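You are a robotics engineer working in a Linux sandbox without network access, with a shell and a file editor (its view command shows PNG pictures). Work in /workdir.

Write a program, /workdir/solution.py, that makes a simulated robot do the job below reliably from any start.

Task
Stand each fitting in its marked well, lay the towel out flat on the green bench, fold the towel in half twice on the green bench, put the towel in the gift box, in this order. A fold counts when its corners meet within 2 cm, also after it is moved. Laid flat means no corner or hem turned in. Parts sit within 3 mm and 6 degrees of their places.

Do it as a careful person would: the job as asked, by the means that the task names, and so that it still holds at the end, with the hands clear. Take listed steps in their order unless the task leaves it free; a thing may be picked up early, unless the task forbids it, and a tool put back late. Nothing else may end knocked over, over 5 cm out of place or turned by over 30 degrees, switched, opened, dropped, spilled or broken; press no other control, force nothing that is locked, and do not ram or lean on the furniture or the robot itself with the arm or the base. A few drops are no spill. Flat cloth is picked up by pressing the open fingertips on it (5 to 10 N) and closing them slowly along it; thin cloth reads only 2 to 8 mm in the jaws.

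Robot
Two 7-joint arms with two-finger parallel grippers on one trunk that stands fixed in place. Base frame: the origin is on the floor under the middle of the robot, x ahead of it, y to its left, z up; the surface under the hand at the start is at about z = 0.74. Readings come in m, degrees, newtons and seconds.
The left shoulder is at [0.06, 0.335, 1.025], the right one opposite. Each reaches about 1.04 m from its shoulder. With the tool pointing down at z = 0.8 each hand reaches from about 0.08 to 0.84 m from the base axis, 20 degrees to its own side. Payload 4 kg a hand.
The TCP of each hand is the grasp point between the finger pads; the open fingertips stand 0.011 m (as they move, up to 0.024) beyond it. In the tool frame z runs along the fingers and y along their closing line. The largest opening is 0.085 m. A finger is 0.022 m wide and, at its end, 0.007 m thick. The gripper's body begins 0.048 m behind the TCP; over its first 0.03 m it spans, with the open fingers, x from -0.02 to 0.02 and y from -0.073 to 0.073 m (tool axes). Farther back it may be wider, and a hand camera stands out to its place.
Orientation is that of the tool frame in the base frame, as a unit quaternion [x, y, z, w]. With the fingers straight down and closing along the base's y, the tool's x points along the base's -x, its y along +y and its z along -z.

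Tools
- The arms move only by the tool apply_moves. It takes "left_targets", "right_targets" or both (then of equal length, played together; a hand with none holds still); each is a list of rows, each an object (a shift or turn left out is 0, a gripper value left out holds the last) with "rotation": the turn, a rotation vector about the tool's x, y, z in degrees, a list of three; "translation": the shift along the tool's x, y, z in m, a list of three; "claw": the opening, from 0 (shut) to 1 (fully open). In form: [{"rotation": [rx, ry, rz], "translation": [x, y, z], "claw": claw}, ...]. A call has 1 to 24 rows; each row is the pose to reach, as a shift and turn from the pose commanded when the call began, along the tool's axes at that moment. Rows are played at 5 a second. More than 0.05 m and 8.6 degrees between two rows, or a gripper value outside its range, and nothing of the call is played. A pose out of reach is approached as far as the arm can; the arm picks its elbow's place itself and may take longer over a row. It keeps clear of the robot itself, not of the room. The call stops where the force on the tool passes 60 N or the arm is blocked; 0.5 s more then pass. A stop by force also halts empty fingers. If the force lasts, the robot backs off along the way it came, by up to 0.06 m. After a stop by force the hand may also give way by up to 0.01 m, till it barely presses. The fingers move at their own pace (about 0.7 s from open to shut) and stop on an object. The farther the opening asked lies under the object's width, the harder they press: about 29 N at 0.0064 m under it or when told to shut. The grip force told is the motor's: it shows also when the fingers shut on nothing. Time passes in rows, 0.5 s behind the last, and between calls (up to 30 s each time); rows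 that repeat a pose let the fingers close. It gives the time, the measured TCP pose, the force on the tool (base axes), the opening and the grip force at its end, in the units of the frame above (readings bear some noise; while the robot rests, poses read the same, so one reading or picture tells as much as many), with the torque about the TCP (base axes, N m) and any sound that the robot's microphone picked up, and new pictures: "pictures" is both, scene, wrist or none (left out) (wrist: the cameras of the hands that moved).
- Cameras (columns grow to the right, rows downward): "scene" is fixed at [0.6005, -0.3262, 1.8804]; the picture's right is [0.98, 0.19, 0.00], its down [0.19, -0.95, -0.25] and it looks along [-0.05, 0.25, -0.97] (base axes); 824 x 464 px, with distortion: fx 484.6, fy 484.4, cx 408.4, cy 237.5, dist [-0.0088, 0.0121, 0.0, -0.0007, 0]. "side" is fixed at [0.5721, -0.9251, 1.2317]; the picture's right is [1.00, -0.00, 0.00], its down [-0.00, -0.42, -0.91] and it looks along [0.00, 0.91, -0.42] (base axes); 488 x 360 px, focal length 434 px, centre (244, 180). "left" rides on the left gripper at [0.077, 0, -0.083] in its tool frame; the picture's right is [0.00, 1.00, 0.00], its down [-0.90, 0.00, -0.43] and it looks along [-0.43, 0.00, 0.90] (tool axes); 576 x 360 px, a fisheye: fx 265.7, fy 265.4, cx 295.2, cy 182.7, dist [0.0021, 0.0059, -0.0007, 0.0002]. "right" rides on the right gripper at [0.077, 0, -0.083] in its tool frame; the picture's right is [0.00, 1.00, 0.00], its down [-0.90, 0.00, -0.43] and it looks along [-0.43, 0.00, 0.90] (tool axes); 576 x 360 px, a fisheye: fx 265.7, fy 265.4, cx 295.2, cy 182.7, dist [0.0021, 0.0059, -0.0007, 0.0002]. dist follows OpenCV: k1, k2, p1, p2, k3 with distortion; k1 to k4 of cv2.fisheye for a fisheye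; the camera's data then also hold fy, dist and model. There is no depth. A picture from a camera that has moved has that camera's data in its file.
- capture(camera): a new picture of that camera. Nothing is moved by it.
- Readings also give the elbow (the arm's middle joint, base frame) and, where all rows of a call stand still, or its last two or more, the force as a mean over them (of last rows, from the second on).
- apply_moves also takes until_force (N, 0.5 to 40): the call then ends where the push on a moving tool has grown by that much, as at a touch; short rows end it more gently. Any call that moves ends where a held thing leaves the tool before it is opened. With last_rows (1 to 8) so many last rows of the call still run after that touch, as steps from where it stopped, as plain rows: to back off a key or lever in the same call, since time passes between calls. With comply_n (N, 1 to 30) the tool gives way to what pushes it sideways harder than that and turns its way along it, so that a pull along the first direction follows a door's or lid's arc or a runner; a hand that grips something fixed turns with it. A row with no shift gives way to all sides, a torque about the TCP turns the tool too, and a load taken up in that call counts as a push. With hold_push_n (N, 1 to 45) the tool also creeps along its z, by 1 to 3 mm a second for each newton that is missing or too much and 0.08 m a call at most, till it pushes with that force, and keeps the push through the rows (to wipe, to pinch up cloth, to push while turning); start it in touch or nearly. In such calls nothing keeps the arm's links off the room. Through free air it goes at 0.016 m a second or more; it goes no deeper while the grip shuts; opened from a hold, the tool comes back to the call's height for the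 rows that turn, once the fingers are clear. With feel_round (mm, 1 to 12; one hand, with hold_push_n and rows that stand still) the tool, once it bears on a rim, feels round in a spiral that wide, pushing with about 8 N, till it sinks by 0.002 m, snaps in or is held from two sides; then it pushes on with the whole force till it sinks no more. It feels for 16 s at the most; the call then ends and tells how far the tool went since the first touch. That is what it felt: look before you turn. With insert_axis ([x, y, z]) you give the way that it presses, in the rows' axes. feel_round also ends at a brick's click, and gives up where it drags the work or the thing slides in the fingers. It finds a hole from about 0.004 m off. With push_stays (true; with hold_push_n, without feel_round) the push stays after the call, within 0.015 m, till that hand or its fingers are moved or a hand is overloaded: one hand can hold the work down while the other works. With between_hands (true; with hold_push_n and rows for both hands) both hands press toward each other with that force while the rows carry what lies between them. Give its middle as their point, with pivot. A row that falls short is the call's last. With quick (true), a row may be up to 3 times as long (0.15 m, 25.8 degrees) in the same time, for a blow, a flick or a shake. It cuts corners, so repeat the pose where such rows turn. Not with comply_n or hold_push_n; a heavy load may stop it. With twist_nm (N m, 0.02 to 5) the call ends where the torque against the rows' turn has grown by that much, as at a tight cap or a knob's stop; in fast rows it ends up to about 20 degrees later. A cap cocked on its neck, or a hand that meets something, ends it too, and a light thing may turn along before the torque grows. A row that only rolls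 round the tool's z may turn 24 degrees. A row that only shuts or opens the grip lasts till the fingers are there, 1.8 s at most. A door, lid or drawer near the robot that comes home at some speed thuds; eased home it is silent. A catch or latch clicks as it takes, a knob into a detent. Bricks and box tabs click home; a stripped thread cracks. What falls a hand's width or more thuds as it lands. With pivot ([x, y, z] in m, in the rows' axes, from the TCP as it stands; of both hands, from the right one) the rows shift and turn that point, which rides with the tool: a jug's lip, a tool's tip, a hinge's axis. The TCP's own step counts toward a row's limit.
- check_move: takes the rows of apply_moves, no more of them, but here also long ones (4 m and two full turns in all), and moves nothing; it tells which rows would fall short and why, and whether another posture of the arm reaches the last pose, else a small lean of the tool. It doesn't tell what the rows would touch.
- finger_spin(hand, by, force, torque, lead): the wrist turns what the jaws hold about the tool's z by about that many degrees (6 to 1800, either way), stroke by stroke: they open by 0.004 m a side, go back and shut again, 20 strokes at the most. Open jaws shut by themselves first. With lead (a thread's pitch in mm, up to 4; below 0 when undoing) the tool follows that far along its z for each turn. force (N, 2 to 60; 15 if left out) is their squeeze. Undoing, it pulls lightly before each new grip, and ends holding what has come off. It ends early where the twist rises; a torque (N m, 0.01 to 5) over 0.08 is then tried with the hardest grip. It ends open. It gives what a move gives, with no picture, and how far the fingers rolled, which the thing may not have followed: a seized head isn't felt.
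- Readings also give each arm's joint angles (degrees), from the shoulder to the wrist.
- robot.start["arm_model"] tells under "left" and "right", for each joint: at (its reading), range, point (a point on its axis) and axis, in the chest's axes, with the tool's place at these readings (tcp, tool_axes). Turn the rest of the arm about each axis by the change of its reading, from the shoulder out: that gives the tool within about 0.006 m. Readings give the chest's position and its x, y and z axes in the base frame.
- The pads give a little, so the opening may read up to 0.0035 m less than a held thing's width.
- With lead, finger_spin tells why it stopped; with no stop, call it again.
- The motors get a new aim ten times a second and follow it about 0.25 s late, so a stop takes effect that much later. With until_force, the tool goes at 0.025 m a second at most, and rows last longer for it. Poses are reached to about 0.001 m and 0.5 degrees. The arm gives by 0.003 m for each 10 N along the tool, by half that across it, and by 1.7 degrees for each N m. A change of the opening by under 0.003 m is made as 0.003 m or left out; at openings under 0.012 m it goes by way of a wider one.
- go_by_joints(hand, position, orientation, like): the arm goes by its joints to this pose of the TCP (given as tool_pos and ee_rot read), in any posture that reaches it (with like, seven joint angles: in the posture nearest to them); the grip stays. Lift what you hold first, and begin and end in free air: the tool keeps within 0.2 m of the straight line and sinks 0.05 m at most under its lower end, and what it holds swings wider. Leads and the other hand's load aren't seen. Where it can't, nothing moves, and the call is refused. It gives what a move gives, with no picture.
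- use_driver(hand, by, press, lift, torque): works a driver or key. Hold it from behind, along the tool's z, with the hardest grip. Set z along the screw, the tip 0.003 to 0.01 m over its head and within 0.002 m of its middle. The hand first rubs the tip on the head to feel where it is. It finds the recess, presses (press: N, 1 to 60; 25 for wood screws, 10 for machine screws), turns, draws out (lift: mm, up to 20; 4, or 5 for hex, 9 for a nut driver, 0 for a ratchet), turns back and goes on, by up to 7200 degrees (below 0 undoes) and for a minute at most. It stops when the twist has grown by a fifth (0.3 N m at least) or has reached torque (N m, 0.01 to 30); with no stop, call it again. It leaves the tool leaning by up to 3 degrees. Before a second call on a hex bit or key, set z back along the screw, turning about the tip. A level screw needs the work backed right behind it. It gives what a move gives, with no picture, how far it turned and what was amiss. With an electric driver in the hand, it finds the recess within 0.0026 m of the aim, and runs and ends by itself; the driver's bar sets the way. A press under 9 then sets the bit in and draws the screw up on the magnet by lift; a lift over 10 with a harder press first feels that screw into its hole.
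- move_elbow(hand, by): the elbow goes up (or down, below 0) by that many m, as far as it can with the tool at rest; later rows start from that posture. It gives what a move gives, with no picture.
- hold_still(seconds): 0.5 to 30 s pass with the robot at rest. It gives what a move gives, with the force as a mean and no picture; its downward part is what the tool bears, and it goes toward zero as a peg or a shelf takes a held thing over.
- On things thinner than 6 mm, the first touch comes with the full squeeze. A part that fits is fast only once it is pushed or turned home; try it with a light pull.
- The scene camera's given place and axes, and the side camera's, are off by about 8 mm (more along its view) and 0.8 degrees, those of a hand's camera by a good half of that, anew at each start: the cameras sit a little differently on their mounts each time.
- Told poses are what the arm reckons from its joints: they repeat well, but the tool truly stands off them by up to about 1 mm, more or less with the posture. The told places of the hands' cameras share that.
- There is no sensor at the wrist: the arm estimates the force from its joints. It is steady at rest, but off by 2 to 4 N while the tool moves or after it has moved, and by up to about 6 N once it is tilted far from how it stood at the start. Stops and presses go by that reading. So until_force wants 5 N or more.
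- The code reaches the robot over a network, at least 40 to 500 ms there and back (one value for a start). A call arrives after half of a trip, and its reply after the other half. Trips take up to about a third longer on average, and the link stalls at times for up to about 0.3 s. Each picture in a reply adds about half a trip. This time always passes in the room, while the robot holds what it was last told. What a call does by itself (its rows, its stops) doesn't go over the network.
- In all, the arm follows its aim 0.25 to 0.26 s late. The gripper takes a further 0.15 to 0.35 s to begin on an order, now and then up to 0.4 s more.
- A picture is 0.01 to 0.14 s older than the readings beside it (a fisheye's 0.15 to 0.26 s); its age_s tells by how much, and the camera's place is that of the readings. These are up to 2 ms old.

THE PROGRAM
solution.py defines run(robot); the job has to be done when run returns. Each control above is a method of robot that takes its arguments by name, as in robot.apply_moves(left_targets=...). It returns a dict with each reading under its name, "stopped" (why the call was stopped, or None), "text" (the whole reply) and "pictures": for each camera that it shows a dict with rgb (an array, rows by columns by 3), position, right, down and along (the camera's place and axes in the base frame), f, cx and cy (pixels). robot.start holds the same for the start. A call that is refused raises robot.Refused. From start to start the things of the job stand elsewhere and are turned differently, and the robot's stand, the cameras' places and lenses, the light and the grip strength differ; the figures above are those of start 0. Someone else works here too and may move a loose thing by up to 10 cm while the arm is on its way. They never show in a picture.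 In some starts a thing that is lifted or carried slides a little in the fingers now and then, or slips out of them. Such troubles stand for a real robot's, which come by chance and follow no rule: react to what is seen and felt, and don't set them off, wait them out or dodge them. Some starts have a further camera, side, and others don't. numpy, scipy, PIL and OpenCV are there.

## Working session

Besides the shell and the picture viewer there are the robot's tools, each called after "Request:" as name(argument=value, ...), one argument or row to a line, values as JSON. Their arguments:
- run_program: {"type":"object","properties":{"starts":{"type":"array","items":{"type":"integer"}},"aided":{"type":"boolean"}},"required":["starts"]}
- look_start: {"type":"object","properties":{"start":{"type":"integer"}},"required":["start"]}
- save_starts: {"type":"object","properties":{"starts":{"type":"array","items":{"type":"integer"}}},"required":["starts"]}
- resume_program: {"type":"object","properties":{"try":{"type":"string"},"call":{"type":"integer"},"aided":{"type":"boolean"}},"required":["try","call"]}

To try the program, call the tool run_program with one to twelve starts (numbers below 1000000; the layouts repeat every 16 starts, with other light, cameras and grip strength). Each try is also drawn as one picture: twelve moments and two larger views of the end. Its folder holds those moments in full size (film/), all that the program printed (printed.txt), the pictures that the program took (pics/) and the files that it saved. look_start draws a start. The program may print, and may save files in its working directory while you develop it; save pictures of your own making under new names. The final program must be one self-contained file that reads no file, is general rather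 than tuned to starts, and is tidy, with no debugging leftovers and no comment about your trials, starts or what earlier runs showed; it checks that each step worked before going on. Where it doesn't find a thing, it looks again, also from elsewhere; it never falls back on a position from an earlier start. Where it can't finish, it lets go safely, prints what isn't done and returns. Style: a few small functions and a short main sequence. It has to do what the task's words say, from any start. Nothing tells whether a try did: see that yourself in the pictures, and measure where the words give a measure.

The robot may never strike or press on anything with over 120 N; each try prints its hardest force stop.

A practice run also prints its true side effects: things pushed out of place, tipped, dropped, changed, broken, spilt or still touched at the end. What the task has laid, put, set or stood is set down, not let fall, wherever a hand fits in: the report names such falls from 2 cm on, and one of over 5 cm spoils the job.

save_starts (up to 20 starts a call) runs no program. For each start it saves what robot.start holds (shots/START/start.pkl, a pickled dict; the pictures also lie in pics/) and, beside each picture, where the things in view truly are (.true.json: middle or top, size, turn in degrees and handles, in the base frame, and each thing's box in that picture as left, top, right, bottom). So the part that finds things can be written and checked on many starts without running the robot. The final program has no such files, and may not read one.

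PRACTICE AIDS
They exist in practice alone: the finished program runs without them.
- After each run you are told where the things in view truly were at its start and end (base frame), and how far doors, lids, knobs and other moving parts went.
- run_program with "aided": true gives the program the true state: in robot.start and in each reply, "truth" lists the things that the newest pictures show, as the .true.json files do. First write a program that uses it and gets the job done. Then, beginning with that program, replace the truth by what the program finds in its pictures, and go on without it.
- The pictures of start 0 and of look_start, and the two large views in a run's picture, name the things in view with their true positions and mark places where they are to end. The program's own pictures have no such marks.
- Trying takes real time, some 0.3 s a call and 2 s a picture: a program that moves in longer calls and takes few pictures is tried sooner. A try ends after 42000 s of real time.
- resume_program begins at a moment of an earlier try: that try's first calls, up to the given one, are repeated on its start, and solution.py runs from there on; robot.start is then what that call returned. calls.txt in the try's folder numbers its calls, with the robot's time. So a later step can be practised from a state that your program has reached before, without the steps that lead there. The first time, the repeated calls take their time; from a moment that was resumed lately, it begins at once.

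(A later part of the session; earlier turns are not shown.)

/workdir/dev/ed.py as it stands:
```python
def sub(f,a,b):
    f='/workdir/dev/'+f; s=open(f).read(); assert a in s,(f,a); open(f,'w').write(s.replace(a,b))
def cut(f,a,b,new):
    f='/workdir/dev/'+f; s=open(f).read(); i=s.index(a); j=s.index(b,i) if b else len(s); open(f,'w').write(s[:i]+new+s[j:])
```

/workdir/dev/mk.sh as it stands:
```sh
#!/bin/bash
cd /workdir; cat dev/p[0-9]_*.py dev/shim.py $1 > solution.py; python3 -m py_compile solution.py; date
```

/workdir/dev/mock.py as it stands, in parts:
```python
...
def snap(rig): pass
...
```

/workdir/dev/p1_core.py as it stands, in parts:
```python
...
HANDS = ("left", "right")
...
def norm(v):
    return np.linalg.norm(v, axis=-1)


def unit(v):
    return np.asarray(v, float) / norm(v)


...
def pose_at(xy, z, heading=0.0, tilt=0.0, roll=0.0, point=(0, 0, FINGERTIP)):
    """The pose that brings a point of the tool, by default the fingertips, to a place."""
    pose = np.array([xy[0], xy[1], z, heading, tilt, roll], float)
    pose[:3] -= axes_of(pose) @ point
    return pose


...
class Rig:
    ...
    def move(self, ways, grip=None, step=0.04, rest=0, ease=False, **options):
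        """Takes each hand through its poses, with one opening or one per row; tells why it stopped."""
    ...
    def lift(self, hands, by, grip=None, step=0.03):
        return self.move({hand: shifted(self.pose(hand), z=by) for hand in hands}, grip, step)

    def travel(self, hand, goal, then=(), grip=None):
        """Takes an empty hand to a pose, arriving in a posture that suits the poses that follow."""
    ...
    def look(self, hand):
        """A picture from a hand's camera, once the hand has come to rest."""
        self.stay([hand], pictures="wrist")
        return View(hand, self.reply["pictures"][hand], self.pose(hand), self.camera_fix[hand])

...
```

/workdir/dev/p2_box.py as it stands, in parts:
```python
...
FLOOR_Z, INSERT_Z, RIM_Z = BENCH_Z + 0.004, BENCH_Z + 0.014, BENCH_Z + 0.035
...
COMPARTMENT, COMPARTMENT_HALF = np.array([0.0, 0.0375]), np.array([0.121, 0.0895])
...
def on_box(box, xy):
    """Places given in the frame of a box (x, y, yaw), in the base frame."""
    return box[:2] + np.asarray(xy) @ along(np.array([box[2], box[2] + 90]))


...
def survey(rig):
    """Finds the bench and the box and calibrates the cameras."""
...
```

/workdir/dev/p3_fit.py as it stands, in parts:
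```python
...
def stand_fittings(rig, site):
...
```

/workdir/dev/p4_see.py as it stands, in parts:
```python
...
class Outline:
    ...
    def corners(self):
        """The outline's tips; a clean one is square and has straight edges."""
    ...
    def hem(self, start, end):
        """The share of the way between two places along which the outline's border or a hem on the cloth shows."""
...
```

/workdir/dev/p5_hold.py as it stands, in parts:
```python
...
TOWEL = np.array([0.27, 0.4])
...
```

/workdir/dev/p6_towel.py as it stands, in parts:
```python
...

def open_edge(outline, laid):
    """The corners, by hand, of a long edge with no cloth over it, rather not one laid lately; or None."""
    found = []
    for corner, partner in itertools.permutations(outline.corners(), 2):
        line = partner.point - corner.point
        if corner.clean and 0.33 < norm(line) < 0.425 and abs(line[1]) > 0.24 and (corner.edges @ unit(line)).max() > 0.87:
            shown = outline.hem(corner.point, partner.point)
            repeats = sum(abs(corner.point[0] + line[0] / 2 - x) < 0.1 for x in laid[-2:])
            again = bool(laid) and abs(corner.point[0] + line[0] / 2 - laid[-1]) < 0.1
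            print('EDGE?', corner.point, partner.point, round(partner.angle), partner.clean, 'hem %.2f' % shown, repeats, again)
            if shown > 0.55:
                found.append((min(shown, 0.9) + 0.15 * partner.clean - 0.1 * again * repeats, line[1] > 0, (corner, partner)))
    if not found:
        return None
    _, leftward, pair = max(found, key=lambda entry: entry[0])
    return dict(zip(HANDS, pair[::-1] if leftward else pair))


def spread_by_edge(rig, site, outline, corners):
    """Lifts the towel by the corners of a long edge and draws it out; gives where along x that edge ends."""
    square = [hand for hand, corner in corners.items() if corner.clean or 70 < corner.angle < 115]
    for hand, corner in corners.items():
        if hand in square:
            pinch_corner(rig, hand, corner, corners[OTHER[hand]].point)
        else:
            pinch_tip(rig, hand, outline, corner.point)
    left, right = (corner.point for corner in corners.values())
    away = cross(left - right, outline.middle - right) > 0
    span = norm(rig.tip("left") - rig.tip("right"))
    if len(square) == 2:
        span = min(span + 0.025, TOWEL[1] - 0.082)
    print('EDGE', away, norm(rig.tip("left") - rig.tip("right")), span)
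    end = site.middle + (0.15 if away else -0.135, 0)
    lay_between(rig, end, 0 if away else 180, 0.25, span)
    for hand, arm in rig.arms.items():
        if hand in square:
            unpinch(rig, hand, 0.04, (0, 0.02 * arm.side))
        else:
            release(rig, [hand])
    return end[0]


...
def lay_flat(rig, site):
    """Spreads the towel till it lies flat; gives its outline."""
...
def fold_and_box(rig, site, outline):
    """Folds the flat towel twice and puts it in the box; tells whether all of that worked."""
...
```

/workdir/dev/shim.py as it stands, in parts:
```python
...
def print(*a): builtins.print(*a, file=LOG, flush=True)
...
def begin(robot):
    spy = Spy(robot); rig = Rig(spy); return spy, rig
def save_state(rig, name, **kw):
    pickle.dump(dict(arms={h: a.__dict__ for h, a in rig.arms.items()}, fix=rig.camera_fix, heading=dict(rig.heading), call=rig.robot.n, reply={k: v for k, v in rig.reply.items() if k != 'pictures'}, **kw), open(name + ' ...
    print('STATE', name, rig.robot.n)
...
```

```bash
cd /workdir; cat > /tmp/p.py <<'EOF'
exec(open('/workdir/dev/ed.py').read())
cut('p6_towel.py','def open_edge','def spread_by_edge','''def open_edge(outline, laid):
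    """The corners, by hand, of a long edge with no cloth over it, rather not the one laid last; or None."""
    found, shortest = [], 0.27 if outline.area > 0.72 * TOWEL.prod() else 0.33
    for corner, partner in itertools.permutations(outline.corners(), 2):
        line = partner.point - corner.point
        if corner.clean and shortest < norm(line) < 0.425 and abs(line[1]) > 0.24 and (corner.edges @ unit(line)).max() > 0.87:
            shown = outline.hem(corner.point, partner.point)
            again = bool(laid) and abs(corner.point[0] + line[0] / 2 - laid[-1]) < 0.1
            print('EDGE?', corner.point, partner.point, round(partner.angle), partner.clean, 'hem %.2f' % shown, again)
            if shown > 0.55:
                merit = min(shown, 0.9) + 0.15 * partner.clean + min(norm(line), 0.38) - 0.22 * again
                found.append((merit, line[1] > 0, (corner, partner)))
    if not found:
        return None
    _, leftward, pair = max(found, key=lambda entry: entry[0])
    return dict(zip(HANDS, pair[::-1] if leftward else pair))


''')
sub('p6_towel.py','if corner.clean or 70 < corner.angle < 115]','if corner.clean or corner.angle > 70]')
EOF
python3 /tmp/p.py
cat > dev/e12.py <<'EOF'
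START = int(os.getcwd().split('start')[-1].split('_')[0])
CUT, SLOP, OP1, SHIFT = 780, 0.03, 0.04, (0.005, 0.011)[START % 2]
def mark(rig, tag):
    rig.robot.capture(camera='scene'); print('MARK', tag)
def run(robot):
    spy, rig = begin(robot)
    try:
        site = survey(rig)
        print('bench', site.bench.ravel(), 'box', site.box, 'fix', rig.camera_fix)
        stand_fittings(rig, site)
        save_state(rig, 'fit', bench=site.bench, box=site.box)
        o = lay_flat(rig, site); snap(rig)
        save_state(rig, 'flat', bench=site.bench, box=site.box)
        ok = fold_and_box(rig, site, o); print('RESULT', ok)
        if ok:
            box = site.box
            P = lambda x, up=0: pose_at(on_box(box, COMPARTMENT + (x, -0.004)), FLOOR_Z + 0.004 + up, box[2])
            rig.travel("right", P(0.103, 0.1), [P(0.103), P(0.05)], 0.06)
            rig.move({"right": P(0.103, 0.045)}, 0.06, rest=1)
            rig.move({"right": P(0.103)}, step=0.005, until_force=12)
            rig.move({"right": [P(0.057), P(0.057), P(0.07)]}, step=0.003)
            rig.lift(["right"], 0.09); rig.look("right"); mark(rig, 'deep')
        snap(rig)
    except (Failed, Mishap) as e:
        builtins.print('FAILED', e); print('FAILED', e)
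    finally:
        pickle.dump(spy.log, open('log.pkl', 'wb'))
EOF
python3 /tmp/t9.py 024 he 2>&1 | cut -c1-160 | head -40; bash dev/mk.sh dev/e12.py
```

```text
0.485 0.02
   heap[0.15, 0.3, 0.36, 0.43] t 131 0.053 take_lowest<spread_heap
   heap[0.25, 0.43] t 84 0.032 hand_over<spread_heap
   heap[0.43] t 57 0.057 spread_heap<<lambda>
   W t 54 0.055 travel<look_at
   W t 52 0.019 lay<lay_between
   edge t 52 0.041 travel<pinch
    lay<lay_between -0.082 jump20 ('l', [20, 31, 28, 126, -26, 33, 28]) ('r', [74, 45, 42, 102, 141, -49, -193])
    lay<lay_between -0.071 jump2 ('l', [19, 36, 27, 125, -26, 35, 28]) ('r', [75, 46, 40, 105, 138, -44, -192])
    unpinch<spread_by_edge -0.068 jump0 ('r', [75, 47, 39, 106, 137, -43, -191])
    unpinch<spread_by_edge -0.066 jump0 ('r', [73, 46, 39, 109, 137, -41, -189])
    lift<unpinch -0.075 jump3 ('r', [77, 40, 45, 107, 143, -49, -194])
   edge t 61 -0.082 lay<lay_between
0.56 0.07
   heap[0.15, 0.3, 0.36, 0.43] t 105 0.030 find_lowest<take_lowest
   heap[0.25, 0.43] t 93 0.052 lay<lay_between
   heap[0.43] t 63 0.061 travel<look_at
   W t 51 0.047 unpinch<spread_by_edge
   W t 47 0.021 lay<lay_between
   edge t 53 0.051 travel<look_at
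   edge t 61 0.055 pinch<pinch_corner
0.635 0.12
   heap[0.15, 0.3, 0.36, 0.43] t 114 0.053 take_lowest<spread_heap
   heap[0.25, 0.43] t 84 0.049 find_lowest<take_lowest
   heap[0.43] t 60 0.061 hang<spread_heap
   W t 53 0.043 travel<pinch
   W t 50 0.022 lay<lay_between
   edge t 53 0.051 travel<look_at
   edge t 51 0.050 pinch<pinch_corner
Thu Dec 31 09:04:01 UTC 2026
```

Request:
run_program(
  starts=[51,52,53,54,55,56,57,58,59,60,61,62],
  aided=true,
)

```text
start 51: the program ran to its end; ended at 418 s after 189 calls; force stops 0; side effects: none; picture: runs/021_start51/film.png
truly, at the start (base frame, m): bath plug middle [0.545, -0.243, 0.757], turned 0.0 degrees; drain strainer middle [0.576, -0.017, 0.758], turned 106.0 degrees; suction hook middle [0.574, -0.153, 0.759], turned -145.0 degrees; suction hook middle [0.704, -0.162, 0.759], turned -70.0 degrees; towel middle [0.426, 0.246, 0.772], its own corners [[0.333, 0.313, 0.748], [0.438, 0.29, 0.743], [0.534, 0.273, 0.743], [0.37, 0.324, 0.761]], 19% lying open; green bench top [0.485, 0.07, 0.74], turned -90.0 degrees; gift box top [0.345, -0.108, 0.744], turned -90.0 degrees; gift box middle [0.345, -0.145, 0.757], turned -90.0 degrees; banded plush roll middle [0.535, -0.65, 0.767], turned 0.0 degrees
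truly, at the end (base frame, m): bath plug middle [0.457, -0.223, 0.761], turned -6.0 degrees; drain strainer middle [0.57, -0.02, 0.758], turned 102.0 degrees; suction hook middle [0.574, -0.153, 0.759], turned -145.0 degrees; suction hook middle [0.704, -0.162, 0.759], turned -70.0 degrees; towel middle [0.426, 0.246, 0.772], its own corners [[0.333, 0.313, 0.748], [0.438, 0.29, 0.743], [0.534, 0.273, 0.743], [0.37, 0.324, 0.761]], 19% lying open; green bench top [0.485, 0.07, 0.74], turned -90.0 degrees; gift box top [0.371, -0.156, 0.744], turned -107.0 degrees; gift box middle [0.36, -0.192, 0.757], turned -107.0 degrees; banded plush roll middle [0.535, -0.65, 0.767], turned 0.0 degrees
FAILED the plug isn't in its well

start 52: the program ran to its end; ended at 819 s after 471 calls; force stops 0; side effects: none; picture: runs/021_start52/film.png
truly, at the start (base frame, m): bath plug middle [0.692, 0.077, 0.757], turned -51.0 degrees; drain strainer middle [0.64, -0.077, 0.758], turned -99.0 degrees; suction hook middle [0.7, -0.19, 0.759], turned -103.0 degrees; suction hook middle [0.645, -0.291, 0.759], turned -110.0 degrees; towel middle [0.442, 0.174, 0.768], its own corners [[0.346, 0.248, 0.753], [0.447, 0.217, 0.743], [0.552, 0.208, 0.743], [0.385, 0.253, 0.761]], 19% lying open; green bench top [0.585, 0.02, 0.74], turned -90.0 degrees; gift box top [0.445, -0.158, 0.744], turned -90.0 degrees; gift box middle [0.445, -0.195, 0.757], turned -90.0 degrees
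truly, at the end (base frame, m): bath plug middle [0.352, -0.288, 0.761], turned -15.0 degrees; drain strainer middle [0.412, -0.289, 0.762], turned -86.0 degrees; suction hook middle [0.53, -0.288, 0.763], turned -110.0 degrees; suction hook middle [0.472, -0.288, 0.763], turned -109.0 degrees; towel middle [0.414, -0.154, 0.758], its own corners [[0.33, -0.226, 0.759], [0.326, -0.221, 0.755], [0.326, -0.206, 0.749], [0.338, -0.228, 0.749]], 24% lying open; green bench top [0.585, 0.02, 0.74], turned -90.0 degrees; gift box top [0.445, -0.157, 0.744], turned -90.0 degrees; gift box middle [0.445, -0.194, 0.757], turned -90.0 degrees

start 53: the program ran to its end; ended at 887 s after 383 calls; force stops 0; side effects: none; picture: runs/021_start53/film.png
truly, at the start (base frame, m): bath plug middle [0.57, -0.116, 0.757], turned 45.0 degrees; drain strainer middle [0.643, -0.358, 0.758], turned -65.0 degrees; suction hook middle [0.676, -0.072, 0.759], turned -123.0 degrees; suction hook middle [0.585, -0.293, 0.759], turned 91.0 degrees; towel middle [0.423, 0.106, 0.763], its own corners [[0.371, 0.215, 0.755], [0.428, 0.147, 0.745], [0.566, 0.056, 0.748], [0.399, 0.171, 0.783]], 24% lying open; green bench top [0.485, 0.02, 0.74], turned -90.0 degrees; gift box top [0.345, -0.158, 0.744], turned -90.0 degrees; gift box middle [0.345, -0.195, 0.757], turned -90.0 degrees; banded plush roll middle [0.535, -0.7, 0.767], turned 0.0 degrees
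truly, at the end (base frame, m): bath plug middle [0.252, -0.289, 0.761], turned 109.0 degrees; drain strainer middle [0.312, -0.289, 0.762], turned 37.0 degrees; suction hook middle [0.429, -0.289, 0.763], turned -169.0 degrees; suction hook middle [0.373, -0.29, 0.763], turned 154.0 degrees; towel middle [0.31, -0.156, 0.758], its own corners [[0.234, -0.218, 0.79], [0.227, -0.22, 0.785], [0.226, -0.213, 0.75], [0.231, -0.223, 0.747]], 24% lying open; green bench top [0.485, 0.02, 0.74], turned -90.0 degrees; gift box top [0.345, -0.158, 0.744], turned -90.0 degrees; gift box middle [0.345, -0.195, 0.757], turned -90.0 degrees

start 54: the program ran to its end; ended at 858 s after 455 calls; force stops 0; side effects: none; picture: runs/021_start54/film.png
truly, at the start (base frame, m): bath plug middle [0.736, -0.153, 0.757], turned -97.0 degrees; drain strainer middle [0.752, 0.04, 0.758], turned -19.0 degrees; suction hook middle [0.667, -0.018, 0.759], turned 104.0 degrees; suction hook middle [0.688, -0.304, 0.759], turned -154.0 degrees; towel middle [0.525, 0.089, 0.765], its own corners [[0.482, 0.19, 0.743], [0.532, 0.121, 0.743], [0.656, 0.035, 0.743], [0.497, 0.192, 0.76]], 20% lying open; green bench top [0.635, 0.02, 0.74], turned -90.0 degrees; gift box top [0.495, -0.158, 0.744], turned -90.0 degrees; gift box middle [0.495, -0.195, 0.757], turned -90.0 degrees
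truly, at the end (base frame, m): bath plug middle [0.404, -0.289, 0.761], turned -165.0 degrees; drain strainer middle [0.464, -0.289, 0.762], turned -40.0 degrees; suction hook middle [0.524, -0.289, 0.763], turned 85.0 degrees; suction hook middle [0.581, -0.288, 0.763], turned -152.0 degrees; towel middle [0.559, 0.168, 0.747], its own corners [[0.4, 0.059, 0.743], [0.636, -0.052, 0.77], [0.463, 0.288, 0.743], [0.605, 0.395, 0.746]], 60% lying open; green bench top [0.635, 0.02, 0.74], turned -90.0 degrees; gift box top [0.496, -0.158, 0.744], turned -90.0 degrees; gift box middle [0.496, -0.195, 0.757], turned -90.0 degrees
FAILED the towel isn't flat

start 55: the program ran to its end; ended at 545 s after 294 calls; force stops 0; side effects: none; picture: runs/021_start55/film.png
truly, at the start (base frame, m): bath plug middle [0.589, 0.093, 0.757], turned 49.0 degrees; drain strainer middle [0.712, -0.037, 0.758], turned -49.0 degrees; suction hook middle [0.669, 0.057, 0.759], turned 3.0 degrees; suction hook middle [0.709, -0.173, 0.759], turned 51.0 degrees; towel middle [0.505, 0.227, 0.766], its own corners [[0.466, 0.33, 0.752], [0.51, 0.259, 0.745], [0.649, 0.183, 0.75], [0.473, 0.296, 0.779]], 22% lying open; green bench top [0.635, 0.12, 0.74], turned -90.0 degrees; gift box top [0.495, -0.058, 0.744], turned -90.0 degrees; gift box middle [0.495, -0.095, 0.757], turned -90.0 degrees
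truly, at the end (base frame, m): bath plug middle [0.4, -0.19, 0.761], turned 64.0 degrees; drain strainer middle [0.461, -0.19, 0.762], turned -53.0 degrees; suction hook middle [0.521, -0.19, 0.763], turned -15.0 degrees; suction hook middle [0.578, -0.19, 0.763], turned 52.0 degrees; towel middle [0.493, -0.051, 0.759], its own corners [[0.405, -0.121, 0.747], [0.426, -0.129, 0.749], [0.418, -0.129, 0.77], [0.41, -0.125, 0.756]], 24% lying open; green bench top [0.635, 0.12, 0.74], turned -90.0 degrees; gift box top [0.493, -0.059, 0.744], turned -90.0 degrees; gift box middle [0.494, -0.096, 0.757], turned -90.0 degrees

start 56: the program ran to its end; ended at 829 s after 460 calls; force stops 0; side effects: none; picture: runs/021_start56/film.png
truly, at the start (base frame, m): bath plug middle [0.648, 0.031, 0.757], turned -93.0 degrees; drain strainer middle [0.557, -0.078, 0.758], turned -97.0 degrees; suction hook middle [0.65, -0.161, 0.759], turned 119.0 degrees; suction hook middle [0.652, -0.375, 0.759], turned -91.0 degrees; towel middle [0.391, 0.192, 0.764], its own corners [[0.339, 0.301, 0.752], [0.401, 0.225, 0.743], [0.519, 0.104, 0.751], [0.382, 0.27, 0.767]], 22% lying open; green bench top [0.485, 0.02, 0.74], turned -90.0 degrees; gift box top [0.345, -0.158, 0.744], turned -90.0 degrees; gift box middle [0.345, -0.195, 0.757], turned -90.0 degrees
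truly, at the end (base frame, m): bath plug middle [0.254, -0.29, 0.761], turned -38.0 degrees; drain strainer middle [0.314, -0.29, 0.762], turned -23.0 degrees; suction hook middle [0.373, -0.29, 0.763], turned 170.0 degrees; suction hook middle [0.432, -0.29, 0.763], turned -110.0 degrees; towel middle [0.563, 0.176, 0.749], its own corners [[0.633, -0.044, 0.743], [0.414, 0.037, 0.743], [0.567, 0.397, 0.743], [0.571, 0.302, 0.743]], 59% lying open; green bench top [0.485, 0.02, 0.74], turned -90.0 degrees; gift box top [0.346, -0.158, 0.744], turned -90.0 degrees; gift box middle [0.346, -0.195, 0.757], turned -90.0 degrees
FAILED the towel isn't flat

start 57: the program ran to its end; ended at 964 s after 515 calls; force stops 0; side effects: none; picture: runs/021_start57/film.png
truly, at the start (base frame, m): bath plug middle [0.605, -0.322, 0.757], turned 67.0 degrees; drain strainer middle [0.675, -0.25, 0.758], turned 168.0 degrees; suction hook middle [0.628, -0.112, 0.759], turned -149.0 degrees; suction hook middle [0.789, -0.101, 0.759], turned 177.0 degrees; towel middle [0.497, 0.189, 0.773], its own corners [[0.405, 0.263, 0.758], [0.508, 0.223, 0.743], [0.604, 0.21, 0.743], [0.457, 0.269, 0.757]], 18% lying open; green bench top [0.585, 0.07, 0.74], turned -90.0 degrees; gift box top [0.445, -0.108, 0.744], turned -90.0 degrees; gift box middle [0.445, -0.145, 0.757], turned -90.0 degrees
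truly, at the end (base frame, m): bath plug middle [0.352, -0.241, 0.761], turned 144.0 degrees; drain strainer middle [0.411, -0.241, 0.762], turned -162.0 degrees; suction hook middle [0.53, -0.241, 0.763], turned -159.0 degrees; suction hook middle [0.471, -0.24, 0.763], turned 172.0 degrees; towel middle [0.419, -0.108, 0.756], its own corners [[0.325, -0.164, 0.749], [0.335, -0.172, 0.747], [0.335, -0.175, 0.777], [0.325, -0.171, 0.757]], 26% lying open; green bench top [0.585, 0.07, 0.74], turned -90.0 degrees; gift box top [0.445, -0.11, 0.744], turned -90.0 degrees; gift box middle [0.444, -0.147, 0.757], turned -90.0 degrees

start 58: the program ran to its end; ended at 862 s after 454 calls; force stops 0; side effects: none; picture: runs/021_start58/film.png
truly, at the start (base frame, m): bath plug middle [0.622, -0.223, 0.757], turned -114.0 degrees; drain strainer middle [0.688, 0.052, 0.758], turned -93.0 degrees; suction hook middle [0.747, -0.215, 0.759], turned 21.0 degrees; suction hook middle [0.723, -0.072, 0.759], turned -9.0 degrees; towel middle [0.432, 0.233, 0.764], its own corners [[0.328, 0.307, 0.749], [0.455, 0.315, 0.743], [0.539, 0.272, 0.743], [0.369, 0.302, 0.77]], 23% lying open; green bench top [0.585, 0.12, 0.74], turned -90.0 degrees; gift box top [0.445, -0.058, 0.744], turned -90.0 degrees; gift box middle [0.445, -0.095, 0.757], turned -90.0 degrees
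truly, at the end (base frame, m): bath plug middle [0.353, -0.191, 0.761], turned -39.0 degrees; drain strainer middle [0.413, -0.191, 0.762], turned -131.0 degrees; suction hook middle [0.531, -0.19, 0.763], turned 44.0 degrees; suction hook middle [0.473, -0.19, 0.763], turned -81.0 degrees; towel middle [0.515, 0.275, 0.76], its own corners [[0.545, 0.207, 0.743], [0.467, 0.278, 0.742], [0.501, 0.326, 0.755], [0.458, 0.284, 0.778]], 24% lying open; green bench top [0.585, 0.12, 0.74], turned -90.0 degrees; gift box top [0.445, -0.059, 0.744], turned -90.0 degrees; gift box middle [0.445, -0.096, 0.757], turned -90.0 degrees; banded plush roll middle [0.635, -0.6, 0.767], turned 0.0 degrees
FAILED the towel isn't flat

start 59: the program ran to its end; ended at 786 s after 402 calls; force stops 0; side effects: none; picture: runs/021_start59/film.png
truly, at the start (base frame, m): bath plug middle [0.516, 0.043, 0.757], turned -132.0 degrees; drain strainer middle [0.625, 0.014, 0.758], turned -92.0 degrees; suction hook middle [0.688, -0.246, 0.759], turned -13.0 degrees; suction hook middle [0.734, -0.105, 0.759], turned 48.0 degrees; towel middle [0.4, 0.251, 0.764], its own corners [[0.345, 0.358, 0.758], [0.413, 0.284, 0.744], [0.527, 0.159, 0.752], [0.394, 0.315, 0.772]], 23% lying open; green bench top [0.535, 0.07, 0.74], turned -90.0 degrees; gift box top [0.395, -0.108, 0.744], turned -90.0 degrees; gift box middle [0.395, -0.145, 0.757], turned -90.0 degrees
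truly, at the end (base frame, m): bath plug middle [0.302, -0.239, 0.761], turned -3.0 degrees; drain strainer middle [0.362, -0.239, 0.762], turned -46.0 degrees; suction hook middle [0.422, -0.238, 0.763], turned -36.0 degrees; suction hook middle [0.48, -0.238, 0.763], turned 42.0 degrees; towel middle [0.471, 0.235, 0.745], its own corners [[0.539, 0.336, 0.744], [0.324, 0.376, 0.743], [0.332, 0.053, 0.746], [0.602, 0.053, 0.752]], 82% lying open; green bench top [0.535, 0.07, 0.74], turned -90.0 degrees; gift box top [0.395, -0.107, 0.744], turned -90.0 degrees; gift box middle [0.395, -0.144, 0.757], turned -90.0 degrees
FAILED the towel isn't flat

start 60: the program ran to its end; ended at 586 s after 339 calls; force stops 0; side effects: none; picture: runs/021_start60/film.png
truly, at the start (base frame, m): bath plug middle [0.579, -0.004, 0.757], turned 45.0 degrees; drain strainer middle [0.645, -0.202, 0.758], turned 170.0 degrees; suction hook middle [0.706, -0.27, 0.759], turned -166.0 degrees; suction hook middle [0.651, -0.022, 0.759], turned 23.0 degrees; towel middle [0.451, 0.118, 0.768], its own corners [[0.43, 0.218, 0.743], [0.459, 0.146, 0.744], [0.556, 0.039, 0.743], [0.454, 0.215, 0.743]], 20% lying open; green bench top [0.535, 0.02, 0.74], turned -90.0 degrees; gift box top [0.395, -0.158, 0.744], turned -90.0 degrees; gift box middle [0.395, -0.195, 0.757], turned -90.0 degrees
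truly, at the end (base frame, m): bath plug middle [0.302, -0.29, 0.761], turned 114.0 degrees; drain strainer middle [0.362, -0.289, 0.762], turned -134.0 degrees; suction hook middle [0.48, -0.29, 0.763], turned -166.0 degrees; suction hook middle [0.423, -0.289, 0.763], turned -26.0 degrees; towel middle [0.362, -0.154, 0.759], its own corners [[0.276, -0.199, 0.751], [0.276, -0.218, 0.747], [0.284, -0.222, 0.78], [0.279, -0.224, 0.769]], 24% lying open; green bench top [0.535, 0.02, 0.74], turned -90.0 degrees; gift box top [0.395, -0.158, 0.744], turned -90.0 degrees; gift box middle [0.395, -0.195, 0.757], turned -90.0 degrees

start 61: the program ran to its end; ended at 824 s after 418 calls; force stops 0; side effects: none; picture: runs/021_start61/film.png
truly, at the start (base frame, m): bath plug middle [0.629, -0.172, 0.757], turned 11.0 degrees; drain strainer middle [0.663, 0.08, 0.758], turned -82.0 degrees; suction hook middle [0.797, -0.27, 0.759], turned 164.0 degrees; suction hook middle [0.68, 0.005, 0.759], turned -82.0 degrees; towel middle [0.521, 0.265, 0.765], its own corners [[0.51, 0.377, 0.744], [0.534, 0.3, 0.744], [0.635, 0.181, 0.747], [0.511, 0.37, 0.757]], 20% lying open; green bench top [0.585, 0.07, 0.74], turned -90.0 degrees; gift box top [0.445, -0.108, 0.744], turned -90.0 degrees; gift box middle [0.445, -0.145, 0.757], turned -90.0 degrees
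truly, at the end (base frame, m): bath plug middle [0.351, -0.24, 0.761], turned 74.0 degrees; drain strainer middle [0.412, -0.24, 0.762], turned -71.0 degrees; suction hook middle [0.531, -0.239, 0.763], turned 169.0 degrees; suction hook middle [0.471, -0.24, 0.763], turned -91.0 degrees; towel middle [0.408, -0.107, 0.758], its own corners [[0.325, -0.161, 0.748], [0.33, -0.171, 0.747], [0.338, -0.169, 0.798], [0.326, -0.167, 0.771]], 25% lying open; green bench top [0.585, 0.07, 0.74], turned -90.0 degrees; gift box top [0.445, -0.109, 0.744], turned -90.0 degrees; gift box middle [0.445, -0.146, 0.757], turned -90.0 degrees

start 62: the program ran to its end; ended at 702 s after 376 calls; force stops 0; side effects: none; picture: runs/021_start62/film.png
truly, at the start (base frame, m): bath plug middle [0.636, -0.016, 0.757], turned -62.0 degrees; drain strainer middle [0.807, -0.262, 0.758], turned 7.0 degrees; suction hook middle [0.719, -0.023, 0.759], turned 145.0 degrees; suction hook middle [0.685, -0.107, 0.759], turned 148.0 degrees; towel middle [0.527, 0.107, 0.766], its own corners [[0.449, 0.195, 0.754], [0.541, 0.142, 0.743], [0.653, 0.102, 0.743], [0.497, 0.196, 0.756]], 20% lying open; green bench top [0.635, 0.02, 0.74], turned -90.0 degrees; gift box top [0.495, -0.158, 0.744], turned -90.0 degrees; gift box middle [0.495, -0.195, 0.757], turned -90.0 degrees
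truly, at the end (base frame, m): bath plug middle [0.403, -0.285, 0.761], turned -144.0 degrees; drain strainer middle [0.463, -0.286, 0.762], turned 7.0 degrees; suction hook middle [0.524, -0.287, 0.763], turned 125.0 degrees; suction hook middle [0.581, -0.288, 0.763], turned 132.0 degrees; towel middle [0.481, -0.157, 0.762], its own corners [[0.4, -0.224, 0.747], [0.397, -0.225, 0.754], [0.4, -0.228, 0.759], [0.406, -0.224, 0.768]], 21% lying open; green bench top [0.635, 0.02, 0.74], turned -90.0 degrees; gift box top [0.499, -0.155, 0.744], turned -91.0 degrees; gift box middle [0.498, -0.192, 0.757], turned -91.0 degrees
```

```bash
cd /workdir; cat > dev/fl.sh <<'EOF'
#!/bin/bash
for d in "$@"; do echo -n "== ${d##*start}: "; cat $d/log.txt | awk '/^[0-9]+ [0-9]+s/{if ($2 !~ /^0s/) {t=$2; sub(/\(.*/,"",t)}} /OUTLINE area/{printf "%s A%.2f ", t, $3} /^SPAN/{printf "S%.2f ", $2} /^EDGE /{printf "E%s(%.2f) ", substr($2,1,1), $3} /^TIP/{printf "tip "} /^CORNER/{printf "c "} /MISHAP/{printf "[%s] ", substr($0,8,28)} /^STATE/{printf "<%s %s> ", $2, $3} /^RESULT|^FAILED/{printf "%s ", $0} END{print t}'; done
EOF
bash dev/fl.sh runs/021_*; python3 /tmp/g1.py runs/021_*
```

```text
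== 51: [the plug didn't get into its] [that isn't the plug] [the plug didn't get into its] [that isn't the plug] [the plug wasn't picked up] [the plug wasn't picked up] [the plug wasn't picked up] [the plug wasn't picked up] [that isn't the plug] [the plug wasn't picked up] [the plug wasn't picked up] [the plug wasn't picked up] [the plug wasn't picked up] [the plug wasn't picked up] [the plug wasn't picked up] [the plug wasn't picked up] FAILED the plug isn't in its well 418s
== 52: <fit 96> 188s A0.20 tip [the hanging corner wasn't ca] 263s A0.16 tip S0.14 S0.25 S0.37 S0.37 453s A0.46 tip c EF(0.27) 511s A0.76 tip S0.35 S0.37 616s A0.55 c c EF(0.30) 674s A1.00 <flat 384> 719s A0.51 <fold1 409> 751s A0.27 <fold2 430> 805s A0.27 RESULT True 818s
== 53: [the plug didn't get into its] [that isn't the plug] <fit 113> 278s A0.23 tip S0.45 362s A0.46 c [the pinch took no cloth] 394s A0.46 tip S0.43 484s A0.41 c tip EF(0.28) 556s A0.84 c c ET(0.24) 625s A0.95 c c EF(0.31) 699s A0.99 <flat 296> 755s A0.51 <fold1 321> 796s A0.26 <fold2 342> 867s A0.27 RESULT True 884s
== 54: <fit 96> 188s A0.20 tip S0.28 S0.37 306s A0.47 c [the pinch took no cloth] 331s A0.50 tip S0.42 400s A0.56 c c EF(0.27) 463s A0.92 c c EF(0.30) 520s A0.96 c c ET(0.26) 577s A0.86 c c EF(0.26) 630s A0.83 c c ET(0.23) 688s A0.84 c c EF(0.25) 742s A0.83 tip S0.40 S0.37 858s A0.59 FAILED the towel isn't flat 858s
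== 55: [that isn't the plug] [that isn't the plug] [that isn't the plug] <fit 109> 217s A0.20 tip S0.45 288s A0.56 c tip EF(0.29) 347s A0.94 c c ET(0.31) 403s A1.00 <flat 207> 447s A0.51 <fold1 231> 478s A0.26 <fold2 253> 530s A0.26 RESULT True 545s
== 56: [the plug didn't get into its] [that isn't the plug] [that isn't the plug] <fit 123> 258s A0.22 tip S0.44 335s A0.46 c c EF(0.28) 392s A0.62 tip S0.35 S0.32 S0.29 S0.31 614s A0.60 c c EF(0.31) [the towel left a hand] 659s A0.21 tip S0.20 S0.35 S0.34 829s A0.57 FAILED the towel isn't flat 829s
== 57: [the strainer didn't get into] <fit 121> 241s A0.19 tip S0.21 S0.36 S0.36 411s A0.54 tip S0.29 S0.34 S0.25 S0.40 619s A0.59 tip c EF(0.32) 686s A0.89 c c ET(0.31) 746s A0.97 c c EF(0.31) 814s A1.00 <flat 428> 859s A0.51 <fold1 452> 893s A0.27 <fold2 474> 948s A0.27 RESULT True 962s
== 58: [the hook didn't get into its] <fit 141> 289s A0.23 tip S0.16 S0.25 S0.33 S0.39 519s A0.36 tip S0.32 S0.35 648s A0.50 c [the pinch took no cloth] 679s A0.51 tip S0.34 S0.28 [the hanging corner wasn't ca] 861s A0.24 FAILED the towel isn't flat 861s
== 59: [that isn't the plug] [that isn't the plug] [the plug didn't get into its] [that isn't the plug] [the plug didn't get into its] [that isn't the plug] [the plug didn't get into its] [that isn't the plug] [that isn't the plug] <fit 176> 366s A0.22 tip S0.44 437s A0.46 tip [the hanging corner wasn't ca] 547s A0.21 tip S0.32 S0.36 657s A0.52 tip c EF(0.29) 720s A0.83 tip c EF(0.29) 786s A0.81 FAILED the towel isn't flat 786s
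== 60: <fit 92> 178s A0.18 tip S0.21 S0.36 S0.38 329s A0.60 c c EF(0.31) 393s A0.98 c c ET(0.32) 449s A0.98 <flat 252> 487s A0.49 <fold1 276> 518s A0.26 <fold2 297> 573s A0.26 RESULT True 586s
== 61: <fit 91> 196s A0.19 tip S0.26 S0.23 S0.23 S0.26 425s A0.34 tip S0.28 S0.34 S0.38 589s A0.63 c c EF(0.31) 658s A0.98 <flat 331> 709s A0.51 <fold1 356> 747s A0.27 <fold2 378> 808s A0.28 RESULT True 822s
== 62: [that isn't the plug] [that isn't the plug] <fit 104> 217s A0.20 tip S0.19 S0.31 S0.41 379s A0.58 c tip EF(0.31) 438s A0.95 c c ET(0.31) 496s A0.96 c c ET(0.30) 554s A0.99 <flat 289> 596s A0.50 <fold1 313> 628s A0.26 <fold2 334> 687s A0.24 RESULT True 701s
runs/021_start51 []
runs/021_start52 f1 lat  15   4 len  -6  -9 | fold2 lat  18  12  10 len  -4   4  -5 z17 max 18 | laid lat  21  16  19 len -13   2  -3 z16 max 25 | end lat  21  14  19 len -12   0  -5 z15 max 24 True
runs/021_start53 f1 lat  -6  10 len  11 -18 | fold2 lat  -5  -2 -13 len  10  -6  -9 z19 max 21 | laid lat -11   0  -6 len  15  -4  -5 z23 max 22 | end lat -12  -2  -3 len   9  -4  -8 z25 max 19 True
runs/021_start54 ['fit']
runs/021_start55 f1 lat  -8   6 len   7 -15 | fold2 lat  -7  -9 -12 len   6   0  -9 z20 max 16 | laid lat  -8  -4   0 len  21  16   9 z26 max 22 | end lat  -8  -4   0 len  20  16   8 z26 max 22 True
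runs/021_start56 ['fit']
runs/021_start57 f1 lat  -6   4 len   9 -13 | fold2 lat  -6  -4  -4 len   8   2  -8 z24 max 16 | laid lat  -9  -2   3 len  17  16   2 z29 max 19 | end lat -10  -3   3 len  16  15   1 z29 max 20 True
runs/021_start58 ['fit']
runs/021_start59 ['fit']
runs/021_start60 f1 lat -10   6 len  -2 -10 | fold2 lat  -9  -3  -6 len  -1 -15 -21 z19 max 22 | laid lat -21   5   5 len  -3 -12 -19 z27 max 31 | end lat -19   7   6 len  -2 -11 -17 z29 max 29 True
runs/021_start61 f1 lat -10   1 len  11 -13 | fold2 lat -10  -6  -6 len   9  -7 -14 z24 max 23 | laid lat -11  -3   0 len  16   5  -4 z27 max 23 | end lat -11  -4  -1 len   8   4  -6 z30 max 17 True
runs/021_start62 f1 lat  -6   5 len   5 -11 | fold2 lat  -4  -4  -7 len   5   2  -7 z19 max 12 | laid lat   2   5   1 len   3   0  -6 z24 max  9 | end lat   1   4   0 len   3   0  -6 z24 max  9 True
```

```bash
cd /workdir; grep -v "^      T" runs/021_start51/log.txt | sed -n 22,110p | cut -c1-190
```

```text
18 48s(8) go_by_joints<set_posture R 0.3407 -0.2395 0.8610 h19 t5 r-0 w85.3 F1,-1,-1  
19 48s(5) look<look_at R 0.3406 -0.2395 0.8608 h19 t5 r-0 w85.3 F1,-0,-1  PIC
score 0.71
20 52s(8) travel<look_at R 0.3532 -0.2835 0.8525 h99 t25 r-0 w85.3 F-1,0,1  
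21 55s(7) go_by_joints<set_posture R 0.3535 -0.2839 0.8520 h99 t25 r-0 w85.3 F-2,1,-0  
22 56s(4) look<look_at R 0.3536 -0.2839 0.8521 h99 t25 r-0 w85.3 F-2,1,-0  PIC
score 0.62
bench [ 0.178 -0.408  0.798  0.544] box [ 0.3463 -0.1455 -0.312 ] fix {'left': array([-0.0033, -0.0003,  0.0143, -0.0011, -0.0023, -0.0018]), 'right': array([ 0.0015, -0.0001,  0.0092, -0.01
23 61s(15) travel<look_at R 0.5713 -0.1838 0.9920 h16 t25 r0 w85.3 F-1,0,-1  
24 62s(4) look<look_at R 0.5708 -0.1840 0.9915 h16 t25 r0 w85.3 F-1,-0,-0  PIC
KNOWN plug [array([ 0.5457, -0.2429]), array([ 0.5769, -0.0196])]
25 66s(10) travel<pick_fitting R 0.5315 -0.2474 0.8076 h11 t35 r-0 w85.3 F-0,0,0  
26 75s(27) go_by_joints<set_posture R 0.5303 -0.2459 0.8076 h11 t35 r-0 w85.3 F-0,-1,-1  
27 75s(5) look<pick_fitting R 0.5304 -0.2458 0.8078 h11 t35 r-0 w85.3 F-0,-1,-1  PIC
28 77s(6) grip_head<pick_fitting R 0.5363 -0.2444 0.8118 h10 t35 r0 w42.1 F0,-0,0  
29 79s(6) grip_head<pick_fitting R 0.5362 -0.2442 0.7822 h11 t35 r-0 w42.1 F0,-1,1  
30 80s(2) grip_head<pick_fitting R 0.5362 -0.2442 0.7821 h11 t35 r-0 w42.1 F0,-1,1  
31 82s(7) grip_head<pick_fitting R 0.5362 -0.2442 0.7822 h11 t35 r-0 w15.7 F0,-1,1  
32 83s(6) pick_fitting<stand_fitting R 0.5357 -0.2454 0.8278 h11 t35 r-0 w15.7 F0,-0,-1  
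33 88s(21) stand_fitting<stand_fittings R 0.2795 -0.2907 0.8275 h116 t35 r-0 w15.7 F-1,0,-0  
34 89s(5) look<stand_fitting R 0.2794 -0.2909 0.8275 h116 t35 r-0 w15.7 F-1,0,-0  PIC
well None
35 90s(3) lift<stand_fitting R 0.2794 -0.2910 0.8275 h116 t35 r-0 w15.7 F-1,0,-0  
36 95s(22) stand_fitting<stand_fittings R 0.5362 -0.2440 0.8110 h11 t35 r0 w15.7 F-0,0,-1  
37 96s(4) stand_fitting<stand_fittings R 0.5367 -0.2438 0.7932 h11 t35 r0 w15.7 F0,-1,-0  
38 98s(8) stand_fitting<stand_fittings R 0.5364 -0.2451 0.7824 h11 t35 r-0 w15.7 F0,-2,4  
39 100s(6) let_go<stand_fitting R 0.5363 -0.2451 0.7824 h11 t35 r-0 w24.3 F0,-0,0  
40 101s(4) lift<let_go R 0.5361 -0.2452 0.8406 h11 t35 r-0 w24.3 F-0,1,-0  
41 104s(10) travel<look_at R 0.3014 -0.1758 0.9917 h33 t25 r0 w84.8 F-0,1,1  
42 105s(7) look<look_at R 0.3008 -0.1749 0.9919 h33 t25 r0 w84.8 F-0,1,0  PIC
score 0.52
BOX [  0.265   -0.1759 -12.312 ] [ 0.3463 -0.1455 -0.312 ]
MISHAP the plug didn't get into its well
43 108s(7) travel<look_at R 0.4019 -0.3167 0.9917 h3 t25 r0 w84.8 F-1,0,-1  
44 108s(5) look<look_at R 0.4016 -0.3163 0.9921 h3 t25 r-0 w84.8 F-1,0,-0  PIC
KNOWN plug [array([ 0.5449, -0.248 ]), array([ 0.5735, -0.027 ])]
45 111s(8) travel<park R 0.4153 -0.3602 1.0728 h-0 t10 r0 w84.8 F0,1,0  
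46 114s(10) travel<pick_fitting L 0.5605 -0.0199 0.8090 h-35 t35 r0 w85.3 F-3,-1,-1  
47 115s(4) look<pick_fitting L 0.5607 -0.0189 0.8089 h-35 t35 r-0 w85.3 F-3,-0,-1  PIC
HEAD plug strainer 0.5259692 [ 0.5769 -0.0176] None
MISHAP that isn't the plug
48 118s(8) travel<look_at L 0.4971 0.1819 0.9918 h-20 t25 r-0 w85.3 F-2,-1,-0  
49 119s(4) look<look_at L 0.4973 0.1817 0.9917 h-20 t25 r-0 w85.3 F-2,-1,-0  PIC
KNOWN plug [array([ 0.5447, -0.2361]), array([ 0.576 , -0.0168])]
50 121s(6) travel<park L 0.3391 0.3592 1.1024 h0 t0 r-0 w85.3 F-2,-1,-1  
51 126s(17) travel<pick_fitting L 0.5358 -0.2236 0.8064 h-50 t35 r0 w85.3 F-4,-0,-0  
52 127s(5) look<pick_fitting L 0.5358 -0.2238 0.8071 h-50 t35 r0 w85.3 F-4,0,-0  PIC
53 129s(6) grip_head<pick_fitting L 0.5396 -0.2378 0.8124 h-49 t35 r-0 w42.4 F-4,-2,-2  
54 131s(7) grip_head<pick_fitting L 0.5398 -0.2380 0.7811 h-50 t35 r0 w42.4 F-2,-1,-1  
55 132s(3) grip_head<pick_fitting L 0.5411 -0.2385 0.7828 h-49 t35 r-0 w42.4 F-3,0,-2  
56 134s(7) grip_head<pick_fitting L 0.5400 -0.2394 0.7826 h-49 t35 r-0 w15.9 F-3,1,-1  
57 135s(6) pick_fitting<stand_fitting L 0.5389 -0.2376 0.8278 h-50 t35 r0 w15.9 F-4,-1,-0  
58 139s(16) stand_fitting<stand_fittings L 0.1849 -0.3334 0.8296 h-77 t35 r-0 w15.9 F-3,-2,-2  
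59 140s(5) look<stand_fitting L 0.1851 -0.3335 0.8292 h-77 t35 r-0 w15.9 F-3,-2,-2  PIC
well None
60 141s(3) lift<stand_fitting L 0.1851 -0.3335 0.8280 h-77 t35 r-0 w15.9 F-3,-3,-2  
61 144s(11) stand_fitting<stand_fittings L 0.1231 -0.2796 0.8279 h-81 t35 r0 w15.9 F-3,-2,-2  
62 147s(10) stand_fitting<stand_fittings L 0.3215 -0.1881 0.7934 h-64 t35 r-0 w15.9 F-2,-2,-2  
63 152s(16) stand_fitting<stand_fittings L 0.3682 -0.1983 0.7909 h-61 t35 r-0 w15.9 F-3,-2,-3  
64 158s(16) stand_fitting<stand_fittings L 0.4148 -0.2085 0.7873 h-57 t35 r-0 w15.9 F-4,-2,-2  
65 162s(19) stand_fitting<stand_fittings L 0.4511 -0.2168 0.7867 h-55 t35 r-0 w15.9 F-0,0,-2 !20 (left hand): the force on the tool changed by as much as  
66 164s(4) let_go<stand_fitting L 0.4502 -0.2172 0.7851 h-55 t35 r-0 w24.3 F-2,0,-3  
67 165s(3) lift<let_go L 0.4498 -0.2168 0.8460 h-56 t35 r0 w24.3 F-3,-2,-3  
68 169s(9) travel<park L 0.3378 0.3604 1.1019 h0 t-0 r-0 w85.3 F-1,1,0  
69 171s(5) travel<look_at R 0.2559 -0.1822 0.9978 h37 t15 r-0 w84.8 F1,-1,-1  
70 172s(4) look<look_at R 0.2564 -0.1825 0.9980 h37 t15 r-0 w84.8 F0,-1,-1  PIC
score 0.52
BOX [  0.3571  -0.1917 -15.312 ] [  0.265   -0.1759 -12.312 ]
MISHAP the plug didn't get into its well
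71 175s(8) travel<look_at R 0.6193 -0.3134 0.9920 h2 t25 r0 w84.8 F-1,-0,-2  
72 176s(3) look<look_at R 0.6188 -0.3132 0.9924 h2 t25 r0 w84.8 F-1,-0,-1  PIC
KNOWN plug [array([ 0.5801, -0.0259])]
73 179s(7) travel<pick_fitting R 0.5677 -0.0343 0.8078 h30 t35 r-0 w84.8 F-0,0,-1  
74 180s(4) look<pick_fitting R 0.5670 -0.0338 0.8082 h30 t35 r0 w84.8 F-0,0,-0  PIC
HEAD plug strainer 0.46254784 [ 0.5758 -0.0163] None
MISHAP that isn't the plug
75 183s(10) travel<park R 0.4151 -0.3609 1.0716 h-0 t10 r0 w84.8 F-1,1,-2  
76 186s(6) travel<look_at L 0.3166 0.1907 0.9915 h-29 t25 r0 w85.3 F-5,0,-0  
77 186s(4) look<look_at L 0.3167 0.1908 0.9916 h-29 t25 r-0 w85.3 F-4,-0,-0  PIC
KNOWN plug []
78 189s(7) travel<park L 0.3400 0.3594 1.1031 h-0 t0 r-0 w85.3 F-2,-0,-1  
79 192s(9) travel<look_at R 0.5722 -0.1858 0.9921 h16 t25 r0 w84.8 F-0,0,-0  
80 192s(4) look<look_at R 0.5723 -0.1858 0.9921 h16 t25 r0 w84.8 F-0,0,-0  PIC
KNOWN plug [array([ 0.5778, -0.0201])]
81 195s(9) travel<pick_fitting R 0.5650 -0.0288 0.8083 h31 t35 r-0 w84.8 F-0,-1,0  
82 197s(7) look<pick_fitting R 0.5650 -0.0286 0.8077 h31 t35 r-0 w84.8 F-0,-0,-0  PIC
MISHAP the plug wasn't picked up
83 200s(11) travel<look_at R 0.4000 -0.3149 0.9907 h3 t25 r0 w84.8 F-0,0,-1  
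84 201s(6) look<look_at R 0.4004 -0.3149 0.9906 h3 t25 r-0 w84.8 F-0,0,-1  PIC
```

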